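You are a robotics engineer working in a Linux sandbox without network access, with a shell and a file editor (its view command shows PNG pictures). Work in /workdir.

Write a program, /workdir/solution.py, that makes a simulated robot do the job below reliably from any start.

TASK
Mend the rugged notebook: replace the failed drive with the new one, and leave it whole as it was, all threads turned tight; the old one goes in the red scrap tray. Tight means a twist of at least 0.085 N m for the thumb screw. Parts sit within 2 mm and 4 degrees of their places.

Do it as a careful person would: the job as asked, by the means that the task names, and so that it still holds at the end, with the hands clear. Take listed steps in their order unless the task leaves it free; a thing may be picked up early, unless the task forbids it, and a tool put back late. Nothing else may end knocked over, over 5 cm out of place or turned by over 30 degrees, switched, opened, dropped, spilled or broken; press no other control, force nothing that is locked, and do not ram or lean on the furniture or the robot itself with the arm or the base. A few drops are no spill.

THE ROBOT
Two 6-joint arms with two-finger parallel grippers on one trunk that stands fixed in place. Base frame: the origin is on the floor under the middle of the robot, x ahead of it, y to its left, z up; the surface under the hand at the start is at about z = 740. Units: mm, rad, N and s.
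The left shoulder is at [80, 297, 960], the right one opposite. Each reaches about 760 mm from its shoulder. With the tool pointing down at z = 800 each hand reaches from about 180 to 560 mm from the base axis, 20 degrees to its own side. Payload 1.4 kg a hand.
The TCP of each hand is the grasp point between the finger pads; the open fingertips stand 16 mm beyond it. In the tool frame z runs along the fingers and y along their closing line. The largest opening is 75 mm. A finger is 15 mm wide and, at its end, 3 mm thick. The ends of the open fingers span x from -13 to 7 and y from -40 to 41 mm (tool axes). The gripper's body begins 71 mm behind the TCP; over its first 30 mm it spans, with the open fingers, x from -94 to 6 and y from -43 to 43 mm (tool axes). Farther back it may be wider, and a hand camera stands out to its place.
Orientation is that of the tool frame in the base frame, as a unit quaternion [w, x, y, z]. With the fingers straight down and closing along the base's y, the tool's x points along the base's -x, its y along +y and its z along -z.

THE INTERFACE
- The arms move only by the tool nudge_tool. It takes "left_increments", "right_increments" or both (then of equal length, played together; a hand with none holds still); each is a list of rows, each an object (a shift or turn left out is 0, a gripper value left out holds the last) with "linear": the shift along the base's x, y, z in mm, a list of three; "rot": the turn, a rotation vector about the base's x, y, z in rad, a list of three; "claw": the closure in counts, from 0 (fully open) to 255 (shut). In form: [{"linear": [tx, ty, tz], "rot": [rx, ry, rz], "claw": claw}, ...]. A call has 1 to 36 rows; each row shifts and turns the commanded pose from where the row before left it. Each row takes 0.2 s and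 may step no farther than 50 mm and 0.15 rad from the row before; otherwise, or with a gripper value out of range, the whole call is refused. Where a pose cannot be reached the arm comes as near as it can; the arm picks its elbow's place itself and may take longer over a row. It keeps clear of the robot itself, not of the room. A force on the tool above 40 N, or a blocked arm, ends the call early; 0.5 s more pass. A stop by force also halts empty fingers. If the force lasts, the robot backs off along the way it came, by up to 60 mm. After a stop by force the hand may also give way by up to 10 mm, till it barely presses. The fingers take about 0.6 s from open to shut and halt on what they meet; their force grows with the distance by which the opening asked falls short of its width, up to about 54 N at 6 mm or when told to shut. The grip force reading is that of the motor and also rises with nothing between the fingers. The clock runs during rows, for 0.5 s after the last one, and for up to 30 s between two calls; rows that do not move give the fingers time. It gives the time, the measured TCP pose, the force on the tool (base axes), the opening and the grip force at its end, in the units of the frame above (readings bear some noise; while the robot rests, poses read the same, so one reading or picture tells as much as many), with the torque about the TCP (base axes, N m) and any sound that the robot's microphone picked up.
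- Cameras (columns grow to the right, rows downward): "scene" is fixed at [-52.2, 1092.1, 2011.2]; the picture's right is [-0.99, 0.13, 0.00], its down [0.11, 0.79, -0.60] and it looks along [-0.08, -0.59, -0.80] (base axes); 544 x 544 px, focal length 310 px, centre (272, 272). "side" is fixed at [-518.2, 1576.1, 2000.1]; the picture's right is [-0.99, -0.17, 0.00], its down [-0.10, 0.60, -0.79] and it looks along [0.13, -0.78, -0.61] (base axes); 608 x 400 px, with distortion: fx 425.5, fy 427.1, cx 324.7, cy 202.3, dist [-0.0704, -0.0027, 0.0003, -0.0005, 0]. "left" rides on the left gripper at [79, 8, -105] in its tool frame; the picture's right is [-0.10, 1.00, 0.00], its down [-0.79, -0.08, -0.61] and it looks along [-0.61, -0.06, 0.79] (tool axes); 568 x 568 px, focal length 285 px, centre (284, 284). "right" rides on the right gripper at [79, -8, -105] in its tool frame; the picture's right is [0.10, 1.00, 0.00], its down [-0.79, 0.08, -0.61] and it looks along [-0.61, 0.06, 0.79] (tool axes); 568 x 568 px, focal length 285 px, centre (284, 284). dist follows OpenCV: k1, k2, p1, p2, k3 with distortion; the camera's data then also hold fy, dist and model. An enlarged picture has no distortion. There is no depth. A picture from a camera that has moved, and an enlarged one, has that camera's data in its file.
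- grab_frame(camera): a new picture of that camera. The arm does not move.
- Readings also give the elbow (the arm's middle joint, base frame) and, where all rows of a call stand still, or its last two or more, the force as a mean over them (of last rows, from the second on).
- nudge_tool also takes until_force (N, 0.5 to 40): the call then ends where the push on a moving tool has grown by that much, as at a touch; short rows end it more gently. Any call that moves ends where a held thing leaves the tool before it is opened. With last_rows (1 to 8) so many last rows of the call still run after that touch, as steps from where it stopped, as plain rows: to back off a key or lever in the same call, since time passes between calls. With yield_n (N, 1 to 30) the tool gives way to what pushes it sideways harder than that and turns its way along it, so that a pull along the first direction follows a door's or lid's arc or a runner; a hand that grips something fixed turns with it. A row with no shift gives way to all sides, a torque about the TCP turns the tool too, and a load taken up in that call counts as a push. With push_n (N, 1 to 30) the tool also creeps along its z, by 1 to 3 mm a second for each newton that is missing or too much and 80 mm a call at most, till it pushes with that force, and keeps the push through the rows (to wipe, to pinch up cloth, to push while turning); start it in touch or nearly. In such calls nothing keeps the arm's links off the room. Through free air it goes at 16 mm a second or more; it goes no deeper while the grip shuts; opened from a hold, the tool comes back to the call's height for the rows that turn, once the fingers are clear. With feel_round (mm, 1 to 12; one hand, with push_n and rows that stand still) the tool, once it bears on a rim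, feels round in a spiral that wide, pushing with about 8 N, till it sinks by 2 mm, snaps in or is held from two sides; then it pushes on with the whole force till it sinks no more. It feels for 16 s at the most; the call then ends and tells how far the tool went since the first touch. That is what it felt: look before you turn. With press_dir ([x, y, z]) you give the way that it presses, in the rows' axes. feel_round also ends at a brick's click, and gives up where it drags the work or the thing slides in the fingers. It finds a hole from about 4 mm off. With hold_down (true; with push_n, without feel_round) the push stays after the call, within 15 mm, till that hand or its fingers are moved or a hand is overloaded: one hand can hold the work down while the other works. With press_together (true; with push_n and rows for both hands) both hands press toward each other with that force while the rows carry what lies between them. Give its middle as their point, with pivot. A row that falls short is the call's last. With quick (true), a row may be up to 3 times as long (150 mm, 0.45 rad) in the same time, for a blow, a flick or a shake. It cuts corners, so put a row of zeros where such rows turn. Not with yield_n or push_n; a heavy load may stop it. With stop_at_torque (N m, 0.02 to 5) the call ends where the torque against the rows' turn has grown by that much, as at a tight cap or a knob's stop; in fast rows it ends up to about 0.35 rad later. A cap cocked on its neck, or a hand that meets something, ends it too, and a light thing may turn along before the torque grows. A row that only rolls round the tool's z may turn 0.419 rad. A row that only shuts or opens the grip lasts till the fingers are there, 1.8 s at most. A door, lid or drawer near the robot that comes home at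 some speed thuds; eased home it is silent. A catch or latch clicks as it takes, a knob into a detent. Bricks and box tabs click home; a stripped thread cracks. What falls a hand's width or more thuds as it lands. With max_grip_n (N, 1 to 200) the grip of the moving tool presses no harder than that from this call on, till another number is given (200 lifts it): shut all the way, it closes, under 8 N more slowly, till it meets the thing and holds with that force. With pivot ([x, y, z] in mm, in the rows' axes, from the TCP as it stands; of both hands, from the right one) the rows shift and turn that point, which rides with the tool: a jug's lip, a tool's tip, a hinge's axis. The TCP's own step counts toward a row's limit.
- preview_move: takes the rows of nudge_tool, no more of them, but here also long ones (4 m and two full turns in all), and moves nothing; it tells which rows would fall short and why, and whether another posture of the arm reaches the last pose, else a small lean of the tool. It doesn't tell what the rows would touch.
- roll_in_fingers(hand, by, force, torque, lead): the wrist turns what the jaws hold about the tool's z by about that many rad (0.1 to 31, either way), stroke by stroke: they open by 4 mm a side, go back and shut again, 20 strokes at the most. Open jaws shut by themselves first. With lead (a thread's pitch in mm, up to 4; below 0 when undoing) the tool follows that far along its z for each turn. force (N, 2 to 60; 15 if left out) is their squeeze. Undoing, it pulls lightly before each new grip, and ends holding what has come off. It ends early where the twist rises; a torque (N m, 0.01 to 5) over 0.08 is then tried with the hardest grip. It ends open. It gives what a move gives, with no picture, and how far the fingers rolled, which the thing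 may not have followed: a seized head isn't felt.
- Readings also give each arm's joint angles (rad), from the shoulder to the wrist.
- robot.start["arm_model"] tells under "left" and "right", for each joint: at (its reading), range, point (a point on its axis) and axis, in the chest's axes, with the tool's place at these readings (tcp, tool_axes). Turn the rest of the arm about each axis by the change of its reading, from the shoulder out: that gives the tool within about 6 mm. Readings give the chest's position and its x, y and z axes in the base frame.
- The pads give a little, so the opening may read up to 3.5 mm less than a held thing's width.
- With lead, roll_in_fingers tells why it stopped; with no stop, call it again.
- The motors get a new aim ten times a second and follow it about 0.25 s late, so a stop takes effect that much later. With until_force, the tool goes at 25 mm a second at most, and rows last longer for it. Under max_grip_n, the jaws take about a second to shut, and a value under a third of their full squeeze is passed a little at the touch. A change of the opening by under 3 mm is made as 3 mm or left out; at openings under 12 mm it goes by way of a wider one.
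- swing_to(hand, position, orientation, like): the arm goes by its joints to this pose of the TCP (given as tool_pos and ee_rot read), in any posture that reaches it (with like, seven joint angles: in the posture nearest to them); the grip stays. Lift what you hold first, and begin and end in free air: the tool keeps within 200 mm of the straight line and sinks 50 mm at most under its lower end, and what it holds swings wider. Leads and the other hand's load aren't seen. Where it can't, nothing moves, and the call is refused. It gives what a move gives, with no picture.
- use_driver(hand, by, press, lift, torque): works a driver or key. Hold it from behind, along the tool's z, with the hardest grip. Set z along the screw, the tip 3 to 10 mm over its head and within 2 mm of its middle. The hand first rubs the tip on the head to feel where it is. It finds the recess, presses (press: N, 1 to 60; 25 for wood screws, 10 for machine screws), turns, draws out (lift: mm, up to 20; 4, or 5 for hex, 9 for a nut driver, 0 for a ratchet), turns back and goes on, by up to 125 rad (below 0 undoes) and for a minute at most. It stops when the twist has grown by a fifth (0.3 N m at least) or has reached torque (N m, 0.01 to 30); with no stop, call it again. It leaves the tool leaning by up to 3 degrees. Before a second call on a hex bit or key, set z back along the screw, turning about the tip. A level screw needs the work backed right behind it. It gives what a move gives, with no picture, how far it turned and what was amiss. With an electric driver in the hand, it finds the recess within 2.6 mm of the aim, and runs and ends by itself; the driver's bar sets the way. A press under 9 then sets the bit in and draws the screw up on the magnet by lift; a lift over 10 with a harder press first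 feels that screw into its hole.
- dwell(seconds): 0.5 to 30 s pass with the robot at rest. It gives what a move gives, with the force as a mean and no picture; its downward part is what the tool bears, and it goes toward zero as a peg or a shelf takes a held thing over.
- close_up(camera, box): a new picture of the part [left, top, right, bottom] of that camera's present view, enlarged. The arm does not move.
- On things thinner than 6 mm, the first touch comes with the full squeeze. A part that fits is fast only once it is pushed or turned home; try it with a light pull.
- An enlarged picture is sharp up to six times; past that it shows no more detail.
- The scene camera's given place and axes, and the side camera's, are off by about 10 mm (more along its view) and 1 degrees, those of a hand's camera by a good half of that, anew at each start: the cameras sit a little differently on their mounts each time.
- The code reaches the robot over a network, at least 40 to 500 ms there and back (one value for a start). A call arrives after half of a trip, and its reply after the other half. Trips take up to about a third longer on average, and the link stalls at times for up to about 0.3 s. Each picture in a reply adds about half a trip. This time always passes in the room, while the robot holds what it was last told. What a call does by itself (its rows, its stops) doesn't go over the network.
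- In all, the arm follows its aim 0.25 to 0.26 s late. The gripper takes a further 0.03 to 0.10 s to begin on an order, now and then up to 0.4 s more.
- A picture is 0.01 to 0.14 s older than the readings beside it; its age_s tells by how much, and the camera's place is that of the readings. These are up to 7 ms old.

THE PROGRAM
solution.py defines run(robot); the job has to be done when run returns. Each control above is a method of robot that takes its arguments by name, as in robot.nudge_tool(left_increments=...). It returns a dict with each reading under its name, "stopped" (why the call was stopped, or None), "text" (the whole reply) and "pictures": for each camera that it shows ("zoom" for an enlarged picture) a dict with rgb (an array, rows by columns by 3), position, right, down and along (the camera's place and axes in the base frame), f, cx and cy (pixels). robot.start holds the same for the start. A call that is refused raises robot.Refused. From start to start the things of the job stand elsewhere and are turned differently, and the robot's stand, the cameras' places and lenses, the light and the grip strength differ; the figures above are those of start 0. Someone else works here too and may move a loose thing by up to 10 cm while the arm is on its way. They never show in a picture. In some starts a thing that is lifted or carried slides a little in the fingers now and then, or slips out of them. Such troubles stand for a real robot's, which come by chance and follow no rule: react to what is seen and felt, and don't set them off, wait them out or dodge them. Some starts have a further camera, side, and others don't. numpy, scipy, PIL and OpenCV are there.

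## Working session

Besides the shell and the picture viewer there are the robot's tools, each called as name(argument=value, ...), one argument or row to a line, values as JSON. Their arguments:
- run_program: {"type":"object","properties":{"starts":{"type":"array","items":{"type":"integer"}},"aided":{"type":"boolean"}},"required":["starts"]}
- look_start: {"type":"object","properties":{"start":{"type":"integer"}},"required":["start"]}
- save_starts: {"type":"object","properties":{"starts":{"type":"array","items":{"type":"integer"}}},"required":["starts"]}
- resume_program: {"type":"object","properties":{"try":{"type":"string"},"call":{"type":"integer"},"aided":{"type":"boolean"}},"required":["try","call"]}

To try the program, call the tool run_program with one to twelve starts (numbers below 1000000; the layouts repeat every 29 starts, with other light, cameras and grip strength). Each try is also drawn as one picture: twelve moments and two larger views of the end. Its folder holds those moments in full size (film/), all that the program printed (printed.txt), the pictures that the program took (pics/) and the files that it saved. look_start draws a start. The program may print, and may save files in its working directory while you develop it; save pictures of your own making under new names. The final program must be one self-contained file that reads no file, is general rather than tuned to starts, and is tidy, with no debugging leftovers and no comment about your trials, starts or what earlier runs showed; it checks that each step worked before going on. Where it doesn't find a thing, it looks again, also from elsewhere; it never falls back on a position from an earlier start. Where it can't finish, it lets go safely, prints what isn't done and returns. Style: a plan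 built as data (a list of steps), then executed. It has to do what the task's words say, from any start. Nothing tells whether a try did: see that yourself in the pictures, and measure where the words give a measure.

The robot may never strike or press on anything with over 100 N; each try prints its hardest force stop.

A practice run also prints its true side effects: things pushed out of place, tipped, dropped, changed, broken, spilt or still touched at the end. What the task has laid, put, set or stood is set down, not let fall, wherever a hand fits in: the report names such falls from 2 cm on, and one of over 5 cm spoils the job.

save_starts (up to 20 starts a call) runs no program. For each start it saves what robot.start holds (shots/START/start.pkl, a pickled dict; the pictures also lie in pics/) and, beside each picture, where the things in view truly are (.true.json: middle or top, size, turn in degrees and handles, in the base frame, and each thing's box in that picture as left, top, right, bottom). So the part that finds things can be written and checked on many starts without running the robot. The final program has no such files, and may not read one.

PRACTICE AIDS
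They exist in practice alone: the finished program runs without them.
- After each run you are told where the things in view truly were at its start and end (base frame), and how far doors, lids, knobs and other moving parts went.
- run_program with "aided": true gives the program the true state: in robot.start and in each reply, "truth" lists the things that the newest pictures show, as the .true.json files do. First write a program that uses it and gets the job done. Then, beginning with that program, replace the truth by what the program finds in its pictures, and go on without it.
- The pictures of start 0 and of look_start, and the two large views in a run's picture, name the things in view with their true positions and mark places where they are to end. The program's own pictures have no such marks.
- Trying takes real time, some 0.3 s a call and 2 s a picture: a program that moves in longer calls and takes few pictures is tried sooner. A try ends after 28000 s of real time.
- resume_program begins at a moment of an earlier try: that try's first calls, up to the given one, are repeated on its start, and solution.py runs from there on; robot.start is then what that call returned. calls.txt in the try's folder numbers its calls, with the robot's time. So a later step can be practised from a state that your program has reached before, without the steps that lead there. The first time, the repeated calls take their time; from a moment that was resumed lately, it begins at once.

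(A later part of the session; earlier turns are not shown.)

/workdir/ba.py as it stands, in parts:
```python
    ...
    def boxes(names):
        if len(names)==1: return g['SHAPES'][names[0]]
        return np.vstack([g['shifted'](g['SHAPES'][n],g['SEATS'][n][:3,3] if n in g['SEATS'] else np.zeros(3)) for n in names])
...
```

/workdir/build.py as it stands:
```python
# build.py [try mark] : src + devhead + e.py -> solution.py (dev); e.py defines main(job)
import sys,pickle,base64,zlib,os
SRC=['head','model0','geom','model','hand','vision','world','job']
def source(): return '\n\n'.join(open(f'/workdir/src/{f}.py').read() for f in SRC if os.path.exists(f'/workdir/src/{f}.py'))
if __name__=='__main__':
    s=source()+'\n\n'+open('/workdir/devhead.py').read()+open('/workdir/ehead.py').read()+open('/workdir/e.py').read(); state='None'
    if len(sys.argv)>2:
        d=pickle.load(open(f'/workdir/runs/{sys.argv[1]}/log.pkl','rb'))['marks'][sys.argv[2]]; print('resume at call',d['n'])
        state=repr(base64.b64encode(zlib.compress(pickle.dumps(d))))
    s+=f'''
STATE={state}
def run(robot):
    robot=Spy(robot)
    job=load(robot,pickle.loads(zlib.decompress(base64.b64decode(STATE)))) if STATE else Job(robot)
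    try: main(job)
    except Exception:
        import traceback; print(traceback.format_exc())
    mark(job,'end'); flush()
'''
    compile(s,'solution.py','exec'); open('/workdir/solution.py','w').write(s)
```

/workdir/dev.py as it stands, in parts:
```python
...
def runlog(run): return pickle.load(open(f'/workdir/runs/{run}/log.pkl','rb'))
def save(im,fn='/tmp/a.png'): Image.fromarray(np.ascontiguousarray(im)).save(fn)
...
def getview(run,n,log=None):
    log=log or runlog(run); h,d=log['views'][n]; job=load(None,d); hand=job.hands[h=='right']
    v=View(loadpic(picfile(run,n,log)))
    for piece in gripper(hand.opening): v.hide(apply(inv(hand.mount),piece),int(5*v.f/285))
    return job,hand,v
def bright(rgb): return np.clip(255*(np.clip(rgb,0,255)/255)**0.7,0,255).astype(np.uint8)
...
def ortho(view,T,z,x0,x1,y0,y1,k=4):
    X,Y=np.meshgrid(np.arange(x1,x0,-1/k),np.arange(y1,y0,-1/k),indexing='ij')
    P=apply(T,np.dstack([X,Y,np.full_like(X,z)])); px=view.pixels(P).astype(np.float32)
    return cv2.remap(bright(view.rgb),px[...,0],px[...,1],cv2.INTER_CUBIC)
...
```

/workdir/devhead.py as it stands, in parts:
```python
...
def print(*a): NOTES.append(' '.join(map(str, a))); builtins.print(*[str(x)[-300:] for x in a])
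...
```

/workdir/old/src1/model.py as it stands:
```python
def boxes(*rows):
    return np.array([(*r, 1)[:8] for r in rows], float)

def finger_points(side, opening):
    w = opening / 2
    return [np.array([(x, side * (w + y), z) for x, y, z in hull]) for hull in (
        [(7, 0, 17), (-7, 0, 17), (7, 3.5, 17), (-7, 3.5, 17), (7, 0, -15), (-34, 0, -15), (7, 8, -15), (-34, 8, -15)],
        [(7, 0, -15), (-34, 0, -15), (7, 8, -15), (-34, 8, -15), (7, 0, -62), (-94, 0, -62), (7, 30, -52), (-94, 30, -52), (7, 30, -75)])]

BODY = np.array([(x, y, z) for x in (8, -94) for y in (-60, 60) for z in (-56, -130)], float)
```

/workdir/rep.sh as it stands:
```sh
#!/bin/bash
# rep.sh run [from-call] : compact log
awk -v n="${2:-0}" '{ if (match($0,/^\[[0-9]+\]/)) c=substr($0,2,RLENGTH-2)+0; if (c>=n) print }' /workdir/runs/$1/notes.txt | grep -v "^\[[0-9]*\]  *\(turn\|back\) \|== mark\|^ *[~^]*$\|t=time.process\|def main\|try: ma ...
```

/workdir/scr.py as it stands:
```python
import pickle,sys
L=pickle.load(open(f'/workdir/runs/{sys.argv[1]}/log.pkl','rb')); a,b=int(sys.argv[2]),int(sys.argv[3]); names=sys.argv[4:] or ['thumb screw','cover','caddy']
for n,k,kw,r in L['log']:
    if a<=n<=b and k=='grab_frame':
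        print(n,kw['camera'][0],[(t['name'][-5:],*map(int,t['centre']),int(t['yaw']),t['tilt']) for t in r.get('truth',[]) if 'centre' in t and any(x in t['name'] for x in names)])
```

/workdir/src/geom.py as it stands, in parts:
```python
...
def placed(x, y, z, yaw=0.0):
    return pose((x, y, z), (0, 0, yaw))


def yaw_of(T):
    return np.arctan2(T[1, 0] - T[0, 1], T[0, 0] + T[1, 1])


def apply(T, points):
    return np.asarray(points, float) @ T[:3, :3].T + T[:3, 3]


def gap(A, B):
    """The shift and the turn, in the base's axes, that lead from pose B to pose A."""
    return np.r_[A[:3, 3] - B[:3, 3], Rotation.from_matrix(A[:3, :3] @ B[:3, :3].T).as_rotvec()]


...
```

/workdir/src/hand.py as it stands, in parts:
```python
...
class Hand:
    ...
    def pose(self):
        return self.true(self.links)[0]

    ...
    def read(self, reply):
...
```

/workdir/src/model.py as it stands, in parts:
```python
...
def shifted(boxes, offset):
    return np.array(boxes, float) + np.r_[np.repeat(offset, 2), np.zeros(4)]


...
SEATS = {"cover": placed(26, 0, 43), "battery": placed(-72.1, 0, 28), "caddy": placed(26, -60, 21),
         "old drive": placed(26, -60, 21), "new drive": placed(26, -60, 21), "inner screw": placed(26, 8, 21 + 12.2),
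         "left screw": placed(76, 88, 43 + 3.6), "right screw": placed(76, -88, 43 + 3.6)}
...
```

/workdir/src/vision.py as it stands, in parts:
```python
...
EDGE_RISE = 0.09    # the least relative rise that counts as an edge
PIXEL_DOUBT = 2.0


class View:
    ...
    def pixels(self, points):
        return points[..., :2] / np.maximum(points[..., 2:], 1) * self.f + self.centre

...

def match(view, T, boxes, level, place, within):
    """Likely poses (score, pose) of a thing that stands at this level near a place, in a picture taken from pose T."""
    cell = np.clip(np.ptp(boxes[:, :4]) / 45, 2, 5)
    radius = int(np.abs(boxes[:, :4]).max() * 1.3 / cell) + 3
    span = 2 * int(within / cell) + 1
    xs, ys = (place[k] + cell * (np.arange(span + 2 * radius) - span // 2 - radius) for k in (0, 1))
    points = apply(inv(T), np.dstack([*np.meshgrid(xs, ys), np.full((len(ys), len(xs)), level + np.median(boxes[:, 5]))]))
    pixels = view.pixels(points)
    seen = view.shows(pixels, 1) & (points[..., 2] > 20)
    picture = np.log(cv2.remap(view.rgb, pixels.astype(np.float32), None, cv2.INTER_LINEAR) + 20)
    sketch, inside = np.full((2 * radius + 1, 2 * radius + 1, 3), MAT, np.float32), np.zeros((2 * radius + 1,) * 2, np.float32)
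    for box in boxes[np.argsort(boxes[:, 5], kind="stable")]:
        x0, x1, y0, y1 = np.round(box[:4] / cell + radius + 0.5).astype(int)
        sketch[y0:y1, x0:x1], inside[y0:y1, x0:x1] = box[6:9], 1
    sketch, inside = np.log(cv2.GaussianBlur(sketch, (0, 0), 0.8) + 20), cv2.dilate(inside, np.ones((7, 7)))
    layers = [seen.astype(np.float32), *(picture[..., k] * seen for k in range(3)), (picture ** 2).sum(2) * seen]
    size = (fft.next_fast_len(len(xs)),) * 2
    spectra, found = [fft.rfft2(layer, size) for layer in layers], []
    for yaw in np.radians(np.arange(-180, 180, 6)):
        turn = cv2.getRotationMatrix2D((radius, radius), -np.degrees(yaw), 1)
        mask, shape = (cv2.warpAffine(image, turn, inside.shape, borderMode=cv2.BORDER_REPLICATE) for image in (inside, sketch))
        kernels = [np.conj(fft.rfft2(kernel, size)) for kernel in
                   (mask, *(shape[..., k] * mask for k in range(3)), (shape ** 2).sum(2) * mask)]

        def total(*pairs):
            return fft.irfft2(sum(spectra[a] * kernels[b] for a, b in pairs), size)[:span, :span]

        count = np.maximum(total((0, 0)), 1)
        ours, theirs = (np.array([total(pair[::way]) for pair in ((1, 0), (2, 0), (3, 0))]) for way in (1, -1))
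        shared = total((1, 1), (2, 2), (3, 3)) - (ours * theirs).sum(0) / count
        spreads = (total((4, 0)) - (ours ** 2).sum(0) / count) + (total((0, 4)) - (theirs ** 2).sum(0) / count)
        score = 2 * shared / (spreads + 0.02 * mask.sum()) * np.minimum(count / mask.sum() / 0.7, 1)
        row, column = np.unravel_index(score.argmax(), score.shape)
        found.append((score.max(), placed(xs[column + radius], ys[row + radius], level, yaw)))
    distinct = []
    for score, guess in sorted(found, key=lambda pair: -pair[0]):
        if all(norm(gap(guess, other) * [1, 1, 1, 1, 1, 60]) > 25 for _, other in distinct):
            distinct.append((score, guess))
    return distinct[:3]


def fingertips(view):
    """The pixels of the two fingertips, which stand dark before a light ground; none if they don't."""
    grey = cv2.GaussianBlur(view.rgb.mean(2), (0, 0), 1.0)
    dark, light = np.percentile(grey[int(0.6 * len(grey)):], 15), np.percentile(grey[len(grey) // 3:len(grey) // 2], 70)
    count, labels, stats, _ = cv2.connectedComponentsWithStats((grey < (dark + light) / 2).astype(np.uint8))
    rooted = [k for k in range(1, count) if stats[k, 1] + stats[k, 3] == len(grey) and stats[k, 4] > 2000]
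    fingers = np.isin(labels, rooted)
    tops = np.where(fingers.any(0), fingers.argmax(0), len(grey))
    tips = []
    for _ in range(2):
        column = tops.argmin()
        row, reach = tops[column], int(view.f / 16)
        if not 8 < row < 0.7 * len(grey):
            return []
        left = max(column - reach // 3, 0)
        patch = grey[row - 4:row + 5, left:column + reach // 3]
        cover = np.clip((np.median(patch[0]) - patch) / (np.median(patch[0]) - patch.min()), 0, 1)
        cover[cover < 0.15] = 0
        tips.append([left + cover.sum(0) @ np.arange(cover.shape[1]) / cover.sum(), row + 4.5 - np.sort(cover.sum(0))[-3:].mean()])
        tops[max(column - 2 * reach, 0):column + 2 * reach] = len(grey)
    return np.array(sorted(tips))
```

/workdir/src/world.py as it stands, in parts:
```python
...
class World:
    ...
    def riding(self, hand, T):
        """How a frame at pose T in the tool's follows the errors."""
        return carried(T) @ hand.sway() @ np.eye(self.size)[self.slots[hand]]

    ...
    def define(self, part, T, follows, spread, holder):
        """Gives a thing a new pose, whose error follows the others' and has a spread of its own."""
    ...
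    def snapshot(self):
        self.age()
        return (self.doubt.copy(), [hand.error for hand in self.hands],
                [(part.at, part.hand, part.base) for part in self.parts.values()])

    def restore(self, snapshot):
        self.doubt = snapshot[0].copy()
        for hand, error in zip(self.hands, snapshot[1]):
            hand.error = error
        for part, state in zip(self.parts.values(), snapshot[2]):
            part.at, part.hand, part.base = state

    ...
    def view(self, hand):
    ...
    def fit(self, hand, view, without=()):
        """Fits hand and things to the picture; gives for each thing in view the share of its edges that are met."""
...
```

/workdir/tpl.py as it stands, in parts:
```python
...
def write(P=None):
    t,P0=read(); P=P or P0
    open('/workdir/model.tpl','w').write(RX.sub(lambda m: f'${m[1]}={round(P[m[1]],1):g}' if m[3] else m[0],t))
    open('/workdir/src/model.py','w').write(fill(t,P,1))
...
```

View /tmp/a.png

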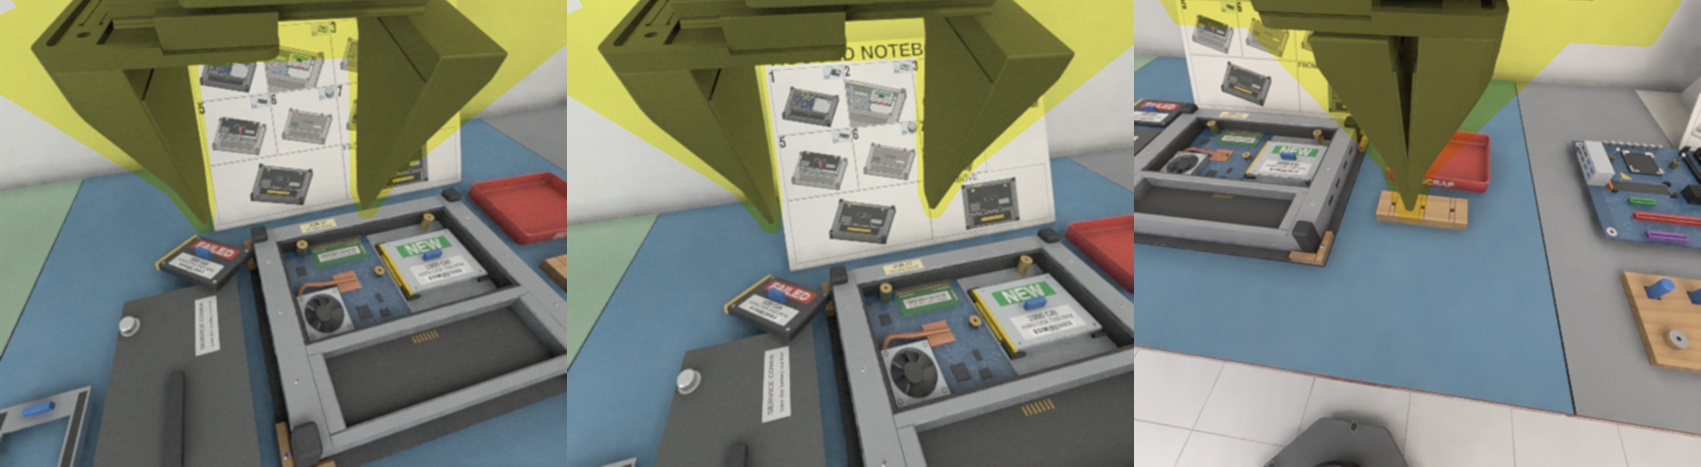

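```bash
cd /workdir && cp -r src old/src4
sed -n 30,60p dev.py; cat > /tmp/o.py <<'E'
exec(open("/workdir/dev.py").read())
ims=[]
for run,ns in (('034_start5',(20,22,292)),('034_start13',(20,22))):
    L=runlog(run)
    for n in ns:
        job,hand,v=getview(run,n,L); job.fit(hand,v)
        T=inv(hand.pose@hand.mount)@job.notebook.at
        ims.append(ortho(v,T,16,-60,10,-345,-185,5))
save(np.vstack([np.hstack(ims[:2]),np.hstack(ims[3:5])]))
E
python /tmp/o.py
```

```text
    P=apply(T,np.dstack([X,Y,np.full_like(X,z)])); px=view.pixels(P).astype(np.float32)
    return cv2.remap(bright(view.rgb),px[...,0],px[...,1],cv2.INTER_CUBIC)
def gridded(im,x0,x1,y0,y1,k,grid=10):
    im=im.copy()
    for x in range(int(np.ceil(x0/grid))*grid,x1,grid):
        r=int(round((x1-x)*k)); cv2.putText(im,str(x),(0,r+4),0,.35,(255,0,255))
        for y in range(int(np.ceil(y0/grid))*grid,y1,grid):
            c=int(round((y1-y)*k)); cv2.drawMarker(im,(c,r),(255,0,255),cv2.MARKER_CROSS,4,1)
    for y in range(int(np.ceil(y0/grid))*grid,y1,grid):
        if k*grid>=35 or y%(2*grid)==0: cv2.putText(im,str(y),(int((y1-y)*k)-10,10),0,.35,(255,0,255))
    return im
```

View /tmp/a.png

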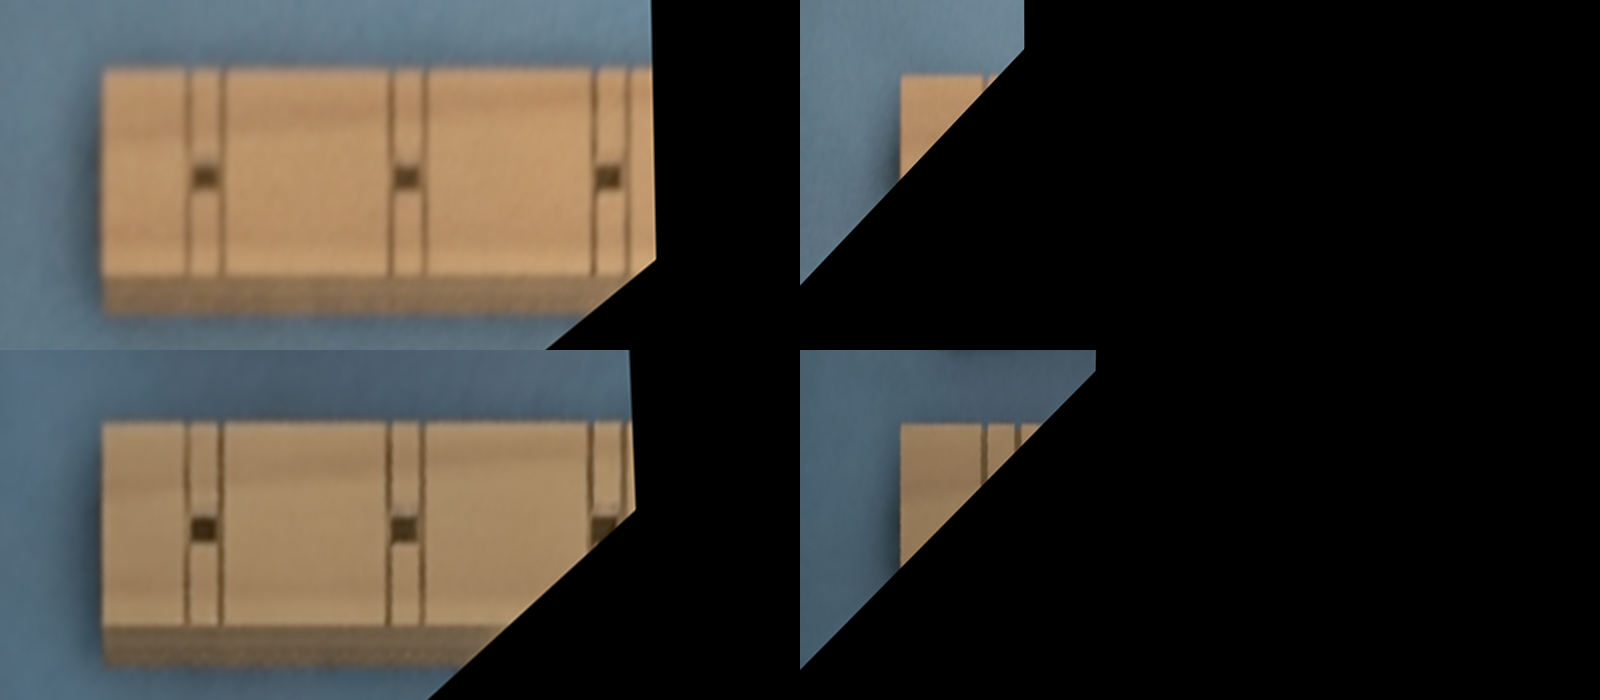

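```bash
cd /workdir && ./rep.sh 034_start9 366 150 | grep guess | head -14; cat tpl.py; grep -n "tray\|screw" model.tpl
```

```text
[366] guess old drive 1 [622.07 366.9  742.65] -0.02 nb:0.82 cover:0.69 caddy:0.90 old drive:0.02 new drive:0.93 tray:0.19 [-2.97 -2.8  -2.08  0.44  0
[366] guess old drive 0.45 [599.07 275.17 786.  ] 3.04 nb:0.82 cover:0.69 caddy:0.90 old drive:0.13 new drive:0.93 tray:0.19 [-3.81  1.29 -2.41  0.35 
[366] guess old drive 0.45 [557.44 176.57 786.  ] -3.14 nb:0.81 cover:0.69 caddy:0.90 old drive:0.28 new drive:0.93 tray:0.19 [-2.78 -9.06  1.92  0.52
[366] guess old drive 0.45 [531.14 257.65 786.  ] 1.57 nb:0.79 cover:0.72 caddy:0.90 old drive:0.10 new drive:0.93 tray:0.21 [-1.17 -0.65  0.46 -0.19 
[366] guess old drive 0.49 [570.58 174.38 770.  ] -3.14 nb:0.82 cover:0.69 caddy:0.90 old drive:0.24 new drive:0.93 tray:0.18 [-3.01 -3.82  0.39  0.52
[366] guess old drive 0.47 [500.47 297.09 770.  ] -1.36 nb:0.82 cover:0.68 caddy:0.90 old drive:0.18 new drive:0.93 tray:0.19 [ 5.08  1.12  3.36  0.46
[366] guess old drive 0.45 [544.29 255.45 770.  ] 1.57 nb:0.82 cover:0.72 caddy:0.90 old drive:0.10 new drive:0.93 tray:0.22 [-1.56  0.71  0.04 -0.38 
[366] guess old drive 0.51 [583.73 170.   755.  ] -3.14 nb:0.82 cover:0.69 caddy:0.90 old drive:0.24 new drive:0.93 tray:0.15 [ 2.26 -3.67  5.52  0.19
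[366] guess old drive 0.47 [509.23 297.09 755.  ] -1.26 nb:0.82 cover:0.76 caddy:0.90 old drive:0.15 new drive:0.93 tray:0.19 [ 0.34  5.24  1.76 -1.01
[366] guess old drive 0.45 [555.25 253.26 755.  ] 1.57 nb:0.82 cover:0.70 caddy:0.90 old drive:0.09 new drive:0.93 tray:0.21 [-0.42  2.2   0.71 -0.49 
[366] guess old drive 0.53 [594.69 165.62 740.  ] -3.14 nb:0.82 cover:0.69 caddy:0.90 old drive:0.32 new drive:0.93 tray:0.19 [ 5.   -3.13  6.1  -0.  
[366] guess old drive 0.46 [518.   297.09 740.  ] -1.26 nb:0.82 cover:0.76 caddy:0.90 old drive:0.07 new drive:0.93 tray:0.19 [-0.45  2.85  1.07 -0.25
[366] guess old drive 0.45 [566.2  251.07 740.  ] 1.57 nb:0.82 cover:0.70 caddy:0.90 old drive:0.12 new drive:0.93 tray:0.22 [-0.82  0.02  0.34 -0.34 
[368] guess old drive 1 [622.07 366.9  742.65] -0.02 nb:0.86 cover:0.71 old drive:0.03 new drive:0.95 tray:0.54 [-1.58 -3.56 -1.61  0.52 -0.06 -0.39]
import re
RX=re.compile(r'\$([a-z][a-z0-9]*)(=(-?[\d.]*\d))?')
def read():
    t=open('/workdir/model.tpl').read(); return t,{m[1]:float(m[3]) for m in RX.finditer(t) if m[3]}
def fill(t,P,nd=None): return RX.sub(lambda m: (f'{round(P[m[1]],nd):g}' if nd else f'({P[m[1]]!r})'),t)
def write(P=None):
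    t,P0=read(); P=P or P0
    open('/workdir/model.tpl','w').write(RX.sub(lambda m: f'${m[1]}={round(P[m[1]],1):g}' if m[3] else m[0],t))
    open('/workdir/src/model.py','w').write(fill(t,P,1))
if __name__=='__main__': write()
82:    "tray": [*frame(($tx0=52.7, $ty0=72.2), ($tx1=55.3, $ty1=74.4), (0, $tz=20.4), RED), box(52, 72, (0, 4), RED, SOFT)],
83:    **{name: [disc(0, 0, $sr=6.9, (0, $sh=8.1), STEEL)] for name in ("left screw", "right screw", "inner screw")},
86:         "old drive": placed($cx, $dy, 21), "new drive": placed($cx, $dy, 21), "inner screw": placed($cx, $iy, 21 + $ah),
87:         "left screw": placed($sx, $sy, 43 + $ch), "right screw": placed($sx, -$sy, 43 + $ch)}
```

```bash
cd /workdir && python - <<'E'
s=open('src/vision.py').read()
old=s[s.index('def match('):s.index('    pixels = view.pixels(points)\n    seen')]
new='''def match(view, camera, boxes, plane, within):
    """Likely poses (score, pose) of a thing that stands on a plane, near its origin, in a picture from this camera pose."""
    cell = np.clip(np.ptp(boxes[:, :4]) / 45, 0.7, 5)
    radius = int(np.abs(boxes[:, :4]).max() * 1.3 / cell) + 3
    span = 2 * int(within / cell) + 1
    cells = cell * (np.arange(span + 2 * radius) - span // 2 - radius)
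    points = apply(inv(camera) @ plane, np.dstack([*np.meshgrid(cells, cells), np.full((len(cells),) * 2, np.median(boxes[:, 5]))]))
'''
s=s.replace(old,new).replace("fft.next_fast_len(len(xs))","fft.next_fast_len(len(cells))")
old=s[s.index("        found.append((score.max()"):s.index("def fingertips")]
new='''        found.append((score.max(), plane @ placed(cells[column + radius], cells[row + radius], 0, yaw)))
    return foremost(found, 3, (1, 1, 1, 0, 0, 60))


def foremost(guesses, count, weights):
    """The best few of these guesses that differ from each other; the weights turn their gaps into mm."""
    distinct = []
    for score, guess in sorted(guesses, key=lambda pair: -pair[0]):
        if all(norm(gap(guess, other) * weights) > 25 for _, other in distinct):
            distinct.append((score, guess))
    return distinct[:count]


'''
s=s.replace(old,new)
open('src/vision.py','w').write(s)
E
cat > /tmp/o.py <<'E'
exec(open("/workdir/dev.py").read())
note=lambda *a: builtins.print(*map(_f,a))
run='034_start9'; L=runlog(run)
for n in (366,368):
    job,hand,v=getview(run,n,L); P=job.parts['old drive']; cam=hand.pose@hand.mount; t=time.time()
    G=[g for lv in (5,35) for g in match(v,cam,P.body,placed(560,260,740+lv),170)]
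    for s,T in G: note(s,T[:3,3],yaw_of(T))
    G2=[]
    for _,T in foremost(G,4,(1,1,0,0,0,0)):
        for a in np.arange(8)*np.pi/4:
            G2+=match(v,cam,P.body,pose((*T[:2,3],765),(.35*np.cos(a),.35*np.sin(a),0)),25)[:1]
    note(time.time()-t)
    before=job.snapshot()
    for s,T in foremost(G+G2,10,(2,2,1,100,100,60)):
        job.define(P,T,job.riding(hand,inv(hand.pose)@T),(5,5,8,.12,.12,.06),job.bench)
        met=job.fit(hand,v); note(s,T[:3,3],T[:3,2],yaw_of(T),met.get(P),P.at[:3,3],P.at[:3,2]); job.restore(before)
E
python /tmp/o.py
```

```text
0.60 [505.22 336.69 745.  ] 1.57
0.52 [590.68 167.97 745.  ] -3.14
0.51 [509.6  301.63 745.  ] -1.57
0.55 [487.69 330.12 775.  ] 1.57
0.48 [709.   172.36 775.  ] 2.72
0.48 [566.57 174.55 775.  ] -3.14
2.66
0.62 [500.91 334.43 765.53] [ 0.24 -0.24  0.94] 1.57 0.17 [507.87 329.85 774.63] [ 0.32 -0.16  0.93]
0.62 [490.62 328.66 770.84] [0.24 0.24 0.94] 1.68 0.07 [494.77 327.47 774.24] [0.44 0.27 0.86]
0.62 [494.93 332.31 768.76] [ 0.34 -0.    0.94] 1.68 0.11 [499.54 329.28 773.09] [0.46 0.01 0.89]
0.60 [505.22 336.69 745.  ] [0. 0. 1.] 1.57 None [504.61 335.1  745.48] [0. 0. 1.]
0.58 [503.03 336.69 765.  ] [ 0.   -0.34  0.94] 1.47 0.09 [507.64 331.9  772.41] [ 0.02 -0.38  0.93]
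0.57 [573.28 154.69 766.06] [ 0.24 -0.24  0.94] -2.93 0.21 [580.97 152.28 781.5 ] [ 0.45 -0.14  0.88]
0.56 [487.69 326.4  768.76] [0.   0.34 0.94] 1.68 0.06 [492.9  325.49 775.48] [0.14 0.3  0.94]
0.56 [571.55 168.57 769.78] [0.24 0.24 0.94] 2.83 0.07 [579.7  173.9  786.16] [0.43 0.19 0.88]
0.55 [498.85 336.89 763.41] [-0.24 -0.24  0.94] 1.47 0.17 [499.91 333.76 765.57] [-0.25 -0.26  0.94]
0.55 [487.69 330.12 775.  ] [0. 0. 1.] 1.57 0.10 [494.94 327.13 779.56] [0.13 0.08 0.99]
0.62 [503.03 336.69 745.  ] 1.57
0.52 [590.68 165.78 745.  ] -3.14
0.51 [509.6  301.63 745.  ] -1.57
0.59 [487.69 330.12 775.  ] 1.57
0.48 [481.12 325.73 775.  ] 1.99
0.48 [711.19 172.36 775.  ] 2.72
2.54
0.65 [490.55 328.59 770.31] [0.24 0.24 0.94] 1.68 0.08 [490.96 326.73 770.39] [0.31 0.23 0.92]
0.63 [494.8  332.31 768.01] [ 0.34 -0.    0.94] 1.68 0.09 [499.94 328.83 771.97] [0.45 0.05 0.89]
0.62 [500.84 334.5  765.  ] [ 0.24 -0.24  0.94] 1.57 0.07 [500.91 332.68 765.2 ] [ 0.25 -0.24  0.94]
0.62 [503.03 336.69 745.  ] [0. 0. 1.] 1.57 None [502.59 335.34 745.13] [0. 0. 1.]
0.61 [487.69 326.4  768.76] [0.   0.34 0.94] 1.57 0.05 [494.66 324.65 772.65] [0.16 0.39 0.91]
0.61 [496.46 336.69 765.  ] [ 0.   -0.34  0.94] 1.57 0.09 [503.93 333.06 769.26] [ 0.06 -0.35  0.94]
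0.60 [496.72 334.76 762.87] [-0.24 -0.24  0.94] 1.57 0.24 [494.14 332.92 759.8 ] [-0.23 -0.23  0.94]
0.59 [487.69 330.12 775.  ] [0. 0. 1.] 1.57 0.11 [495.68 327.04 778.05] [0.13 0.12 0.98]
0.59 [494.33 330.05 764.47] [-0.24  0.24  0.94] 1.47 0.49 [491.21 328.48 762.12] [-0.26  0.22  0.94]
0.56 [573.35 154.63 766.59] [ 0.24 -0.24  0.94] -2.93 0.14 [580.94 151.73 781.25] [ 0.46 -0.14  0.88]
```

```bash
cd /workdir && cat > /tmp/o.py <<'E'
exec(open("/workdir/dev.py").read())
note=lambda *a: builtins.print(*map(_f,a))
run='034_start9'; L=runlog(run)
job,hand,v=getview(run,368,L); P=job.parts['old drive']; cam=hand.pose@hand.mount
G2=match(v,cam,P.body,placed(585,324,763),15)[:1]
for tl in (.3,.6):
  for a in np.arange(8)*np.pi/4:
    G2+=match(v,cam,P.body,pose((585,324,763),(tl*np.cos(a),tl*np.sin(a),0)),20)[:1]
before=job.snapshot()
for s,T in G2:
    job.define(P,T,job.riding(hand,inv(hand.pose)@T),(5,5,8,.12,.12,.06),job.bench)
    met=job.fit(hand,v); note(s,T[:3,3],T[:3,2],yaw_of(T),met.get(P),P.at[:3,3],P.at[:3,2]); job.restore(before)
save(np.hstack([ortho(v,inv(cam),772,500,680,230,410,4),cv2.resize(bright(v.rgb)[::-1,::-1][330:510,120:300],(720,720),interpolation=cv2.INTER_CUBIC)]))
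E
python /tmp/o.py
```

```text
0.47 [585.   310.85 763.  ] [0. 0. 1.] -0.63 0.83 [585.19 312.71 758.71] [ 0.29 -0.01  0.96]
0.43 [587.19 315.63 760.41] [ 0.   -0.3   0.96] -0.42 0.24 [586.64 312.16 756.64] [ 0.06 -0.34  0.94]
0.49 [582.56 311.1  760.71] [ 0.21 -0.21  0.96] -0.63 0.81 [583.67 313.12 760.08] [ 0.3  -0.02  0.95]
0.57 [580.81 310.85 764.3 ] [ 0.3  -0.    0.96] -0.73 0.81 [581.19 312.11 763.67] [ 0.32 -0.01  0.95]
0.49 [583.15 311.2  766.21] [0.21 0.21 0.96] -0.84 0.84 [581.32 311.56 763.72] [0.32 0.   0.95]
0.43 [587.19 311.44 766.89] [0.   0.3  0.96] -0.73 0.84 [584.71 310.97 760.05] [0.3  0.   0.95]
0.39 [589.04 313.39 766.21] [-0.21  0.21  0.96] -0.63 0.84 [589.05 311.17 755.61] [ 0.27 -0.01  0.96]
0.36 [589.19 310.85 764.3 ] [-0.3   0.    0.96] -0.63 0.74 [591.89 312.51 752.39] [ 0.25 -0.02  0.97]
0.38 [589.53 313.19 761.63] [-0.21 -0.21  0.96] -0.52 0.59 [593.67 314.94 749.27] [ 0.24 -0.04  0.97]
0.40 [589.38 320.38 760.53] [ 0.   -0.56  0.83] -0.21 0.18 [587.77 317.67 760.26] [ 0.   -0.56  0.83]
0.36 [582.62 319.81 762.13] [ 0.4  -0.4   0.83] -0.52 0.39 [585.44 314.44 757.78] [ 0.36 -0.08  0.93]
0.37 [601.28 337.15 751.87] [ 0.56 -0.    0.83] 0.63 0.20 [604.8 331.9 755.6] [0.48 0.13 0.87]
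0.46 [598.81 324.66 756.  ] [0.4  0.4  0.83] -0.94 0.28 [592.61 309.26 746.08] [0.45 0.21 0.87]
0.44 [567.47 334.85 755.58] [0.   0.56 0.83] 2.41 0.09 [567.59 329.02 754.27] [0.02 0.39 0.92]
0.35 [589.66 310.58 771.75] [-0.4   0.4   0.83] -0.73 0.13 [588.01 309.54 769.25] [-0.42  0.35  0.83]
0.33 [590.43 310.85 766.71] [-0.56  0.    0.83] -0.63 0.17 [590.25 311.28 764.44] [-0.55 -0.01  0.84]
0.35 [593.57 317.24 763.87] [-0.4  -0.4   0.83] -0.42 0.20 [595.01 316.32 753.32] [-0.12 -0.51  0.85]
```

View /tmp/a.png

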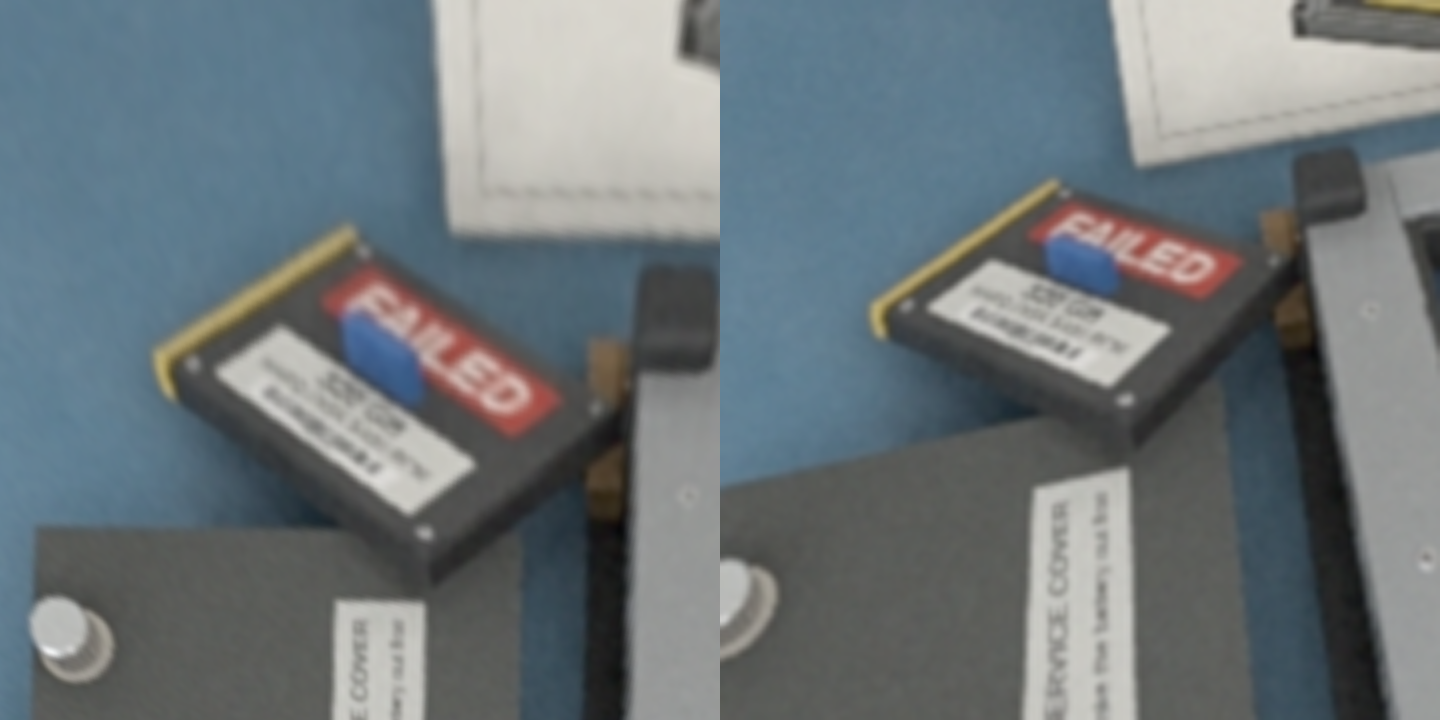

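```bash
cd /workdir && python - <<'E'
s=open('src/vision.py').read()
s=s.replace("picture = np.log(cv2.remap(view.rgb, pixels.astype(np.float32), None, cv2.INTER_LINEAR) + 20)","picture = hues(cv2.remap(view.rgb, pixels.astype(np.float32), None, cv2.INTER_LINEAR))")
s=s.replace("sketch, inside = np.log(cv2.GaussianBlur(sketch, (0, 0), 0.8) + 20), cv2.dilate(inside, np.ones((7, 7)))","sketch, inside = hues(cv2.GaussianBlur(sketch, (0, 0), 0.8)), cv2.dilate(inside, np.ones((BORDER, BORDER)))")
s=s.replace("def match(",'''def hues(rgb):
    """Colours on a scale of ratios, on which their hue counts for more than their brightness."""
    logs = np.log(rgb + 20)
    return CHROMA * logs - (CHROMA - 1) * logs.mean(-1, keepdims=True)


def match(''')
s=s.replace("PIXEL_DOUBT = 2.0\n","PIXEL_DOUBT = 2.0\nCHROMA, BORDER = 1, 7\n")
open('src/vision.py','w').write(s)
E
cat > /tmp/o.py <<'E'
exec(open("/workdir/dev.py").read())
note=lambda *a: builtins.print(*map(_f,a))
from multiprocessing import Pool
cases=[('034_start9',366,'old drive',(585,312),(15,)),('034_start9',368,'old drive',(585,312),(15,)),('034_start9',267,'old drive',(512,45),(30,)),('033_start9',48,'battery',(410,179),(46,)),('033_start0',49,'battery',(484,336),(46,)),
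('034_start9',300,'new drive',None,(0,)),('034_start5',261,'new drive',None,(0,)),('034_start9',347,'tray',None,(0,)),('034_start5',292,'tray',None,(0,)),('034_start5',14,'notebook',None,(0,)),('033_start0',14,'notebook',None,(0,))]
def one(a):
    global CHROMA,BORDER
    (run,n,name,at,lv),CHROMA,BORDER=a; L=runlog(run); job,hand,v=getview(run,n,L); P=job.parts[name]
    if at is None: at=[d for k,(h,d) in L['views'].items() if k>n][0]['parts'][name]['at'][:2,3]
    sk=P.body if name!='notebook' else np.vstack([P.body,*(shifted(job.parts[o].boxes,SEATS[o][:3,3]) for o in ('old drive','caddy','cover','battery'))])
    G=match(v,hand.pose@hand.mount,sk,placed(*at,740+lv[0]),200)
    t=max([s for s,T in G if norm(T[:2,3]-at)<25] or [0]); f=max([s for s,T in G if norm(T[:2,3]-at)>=25] or [0])
    return f'{t:.2f}/{f:.2f}'
with Pool(8) as p:
  for c in (1,2,3,4):
    for b in (3,7): note(c,b,*p.map(one,[(k,c,b) for k in cases]))
E
OMP_NUM_THREADS=1 python /tmp/o.py; nproc
```

```text
2multiprocessing.pool.RemoteTraceback: 
"""
Traceback (most recent call last):
  File "/tmp/o.py", line 8, in one
    (run,n,name,at,lv),CHROMA,BORDER=a; L=runlog(run); job,hand,v=getview(run,n,L); P=job.parts[name]
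                                                                  ~~~~~~~^^^^^^^^^
  File "<string>", line 14, in getview
KeyError: 14
"""

The above exception was the direct cause of the following exception:

Traceback (most recent call last):
  File "/tmp/o.py", line 16, in <module>
    for b in (3,7): note(c,b,*p.map(one,[(k,c,b) for k in cases]))
                              ~~~~~^^^^^^^^^^^^^^^^^^^^^^^^^^^^^^
KeyError: 14
```

```bash
cd /workdir && grep -m2 "guess notebook" runs/034_start5/notes.txt | cut -c1-80; grep -m1 "guess notebook" runs/033_start0/printed.txt | cut -c1-80; sed -i "s/',14,'notebook'/',NB,'notebook'/g; s/^cases=/NB=int(sys.argv[1]); cases=/; s/Pool(8)/Pool(2)/" /tmp/o.py; OMP_NUM_THREADS=1 python /tmp/o.py $(grep -m1 "guess notebook" runs/034_start5/notes.txt | sed 's/\].*//; s/\[//')
```

```text
[13] guess notebook 0.60 [435. 165. 740.] 0.00 notebook:0.97 cover:1.00 battery:
[13] guess notebook 0.32 [450. 155. 740.] -0.31 notebook:0.18 cover:0.32 battery
[13] guess notebook 0.44 [540. 205. 740.] 0.00 notebook:0.84 cover:1.00 battery:
1 3 0.00/0.66 0.00/0.68 0.67/0.60 0.66/0.37 0.72/0.00 0.00/0.60 0.00/0.65 0.38/0.40 0.57/0.41 0.58/0.31 0.45/0.38
1 7 0.00/0.58 0.00/0.62 0.54/0.53 0.52/0.00 0.62/0.30 0.66/0.53 0.64/0.57 0.66/0.52 0.72/0.58 0.59/0.31 0.44/0.34
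2 3 0.52/0.45 0.51/0.48 0.66/0.50 0.77/0.00 0.81/0.33 0.64/0.52 0.60/0.55 0.55/0.48 0.68/0.00 0.61/0.36 0.52/0.33
2 7 0.48/0.42 0.48/0.42 0.53/0.45 0.68/0.00 0.73/0.35 0.72/0.44 0.69/0.47 0.75/0.59 0.79/0.62 0.63/0.36 0.50/0.29
3 3 0.50/0.44 0.50/0.44 0.66/0.55 0.82/0.00 0.85/0.35 0.70/0.43 0.64/0.44 0.60/0.50 0.72/0.00 0.64/0.41 0.57/0.35
3 7 0.48/0.39 0.48/0.37 0.53/0.49 0.75/0.00 0.78/0.00 0.77/0.40 0.73/0.41 0.78/0.61 0.81/0.00 0.68/0.40 0.55/0.35
4 3 0.49/0.48 0.50/0.48 0.66/0.57 0.84/0.00 0.86/0.37 0.73/0.36 0.67/0.37 0.62/0.51 0.73/0.00 0.67/0.44 0.61/0.39
4 7 0.48/0.42 0.49/0.39 0.54/0.50 0.79/0.00 0.80/0.00 0.80/0.39 0.76/0.43 0.78/0.61 0.82/0.00 0.71/0.43 0.59/0.38
```

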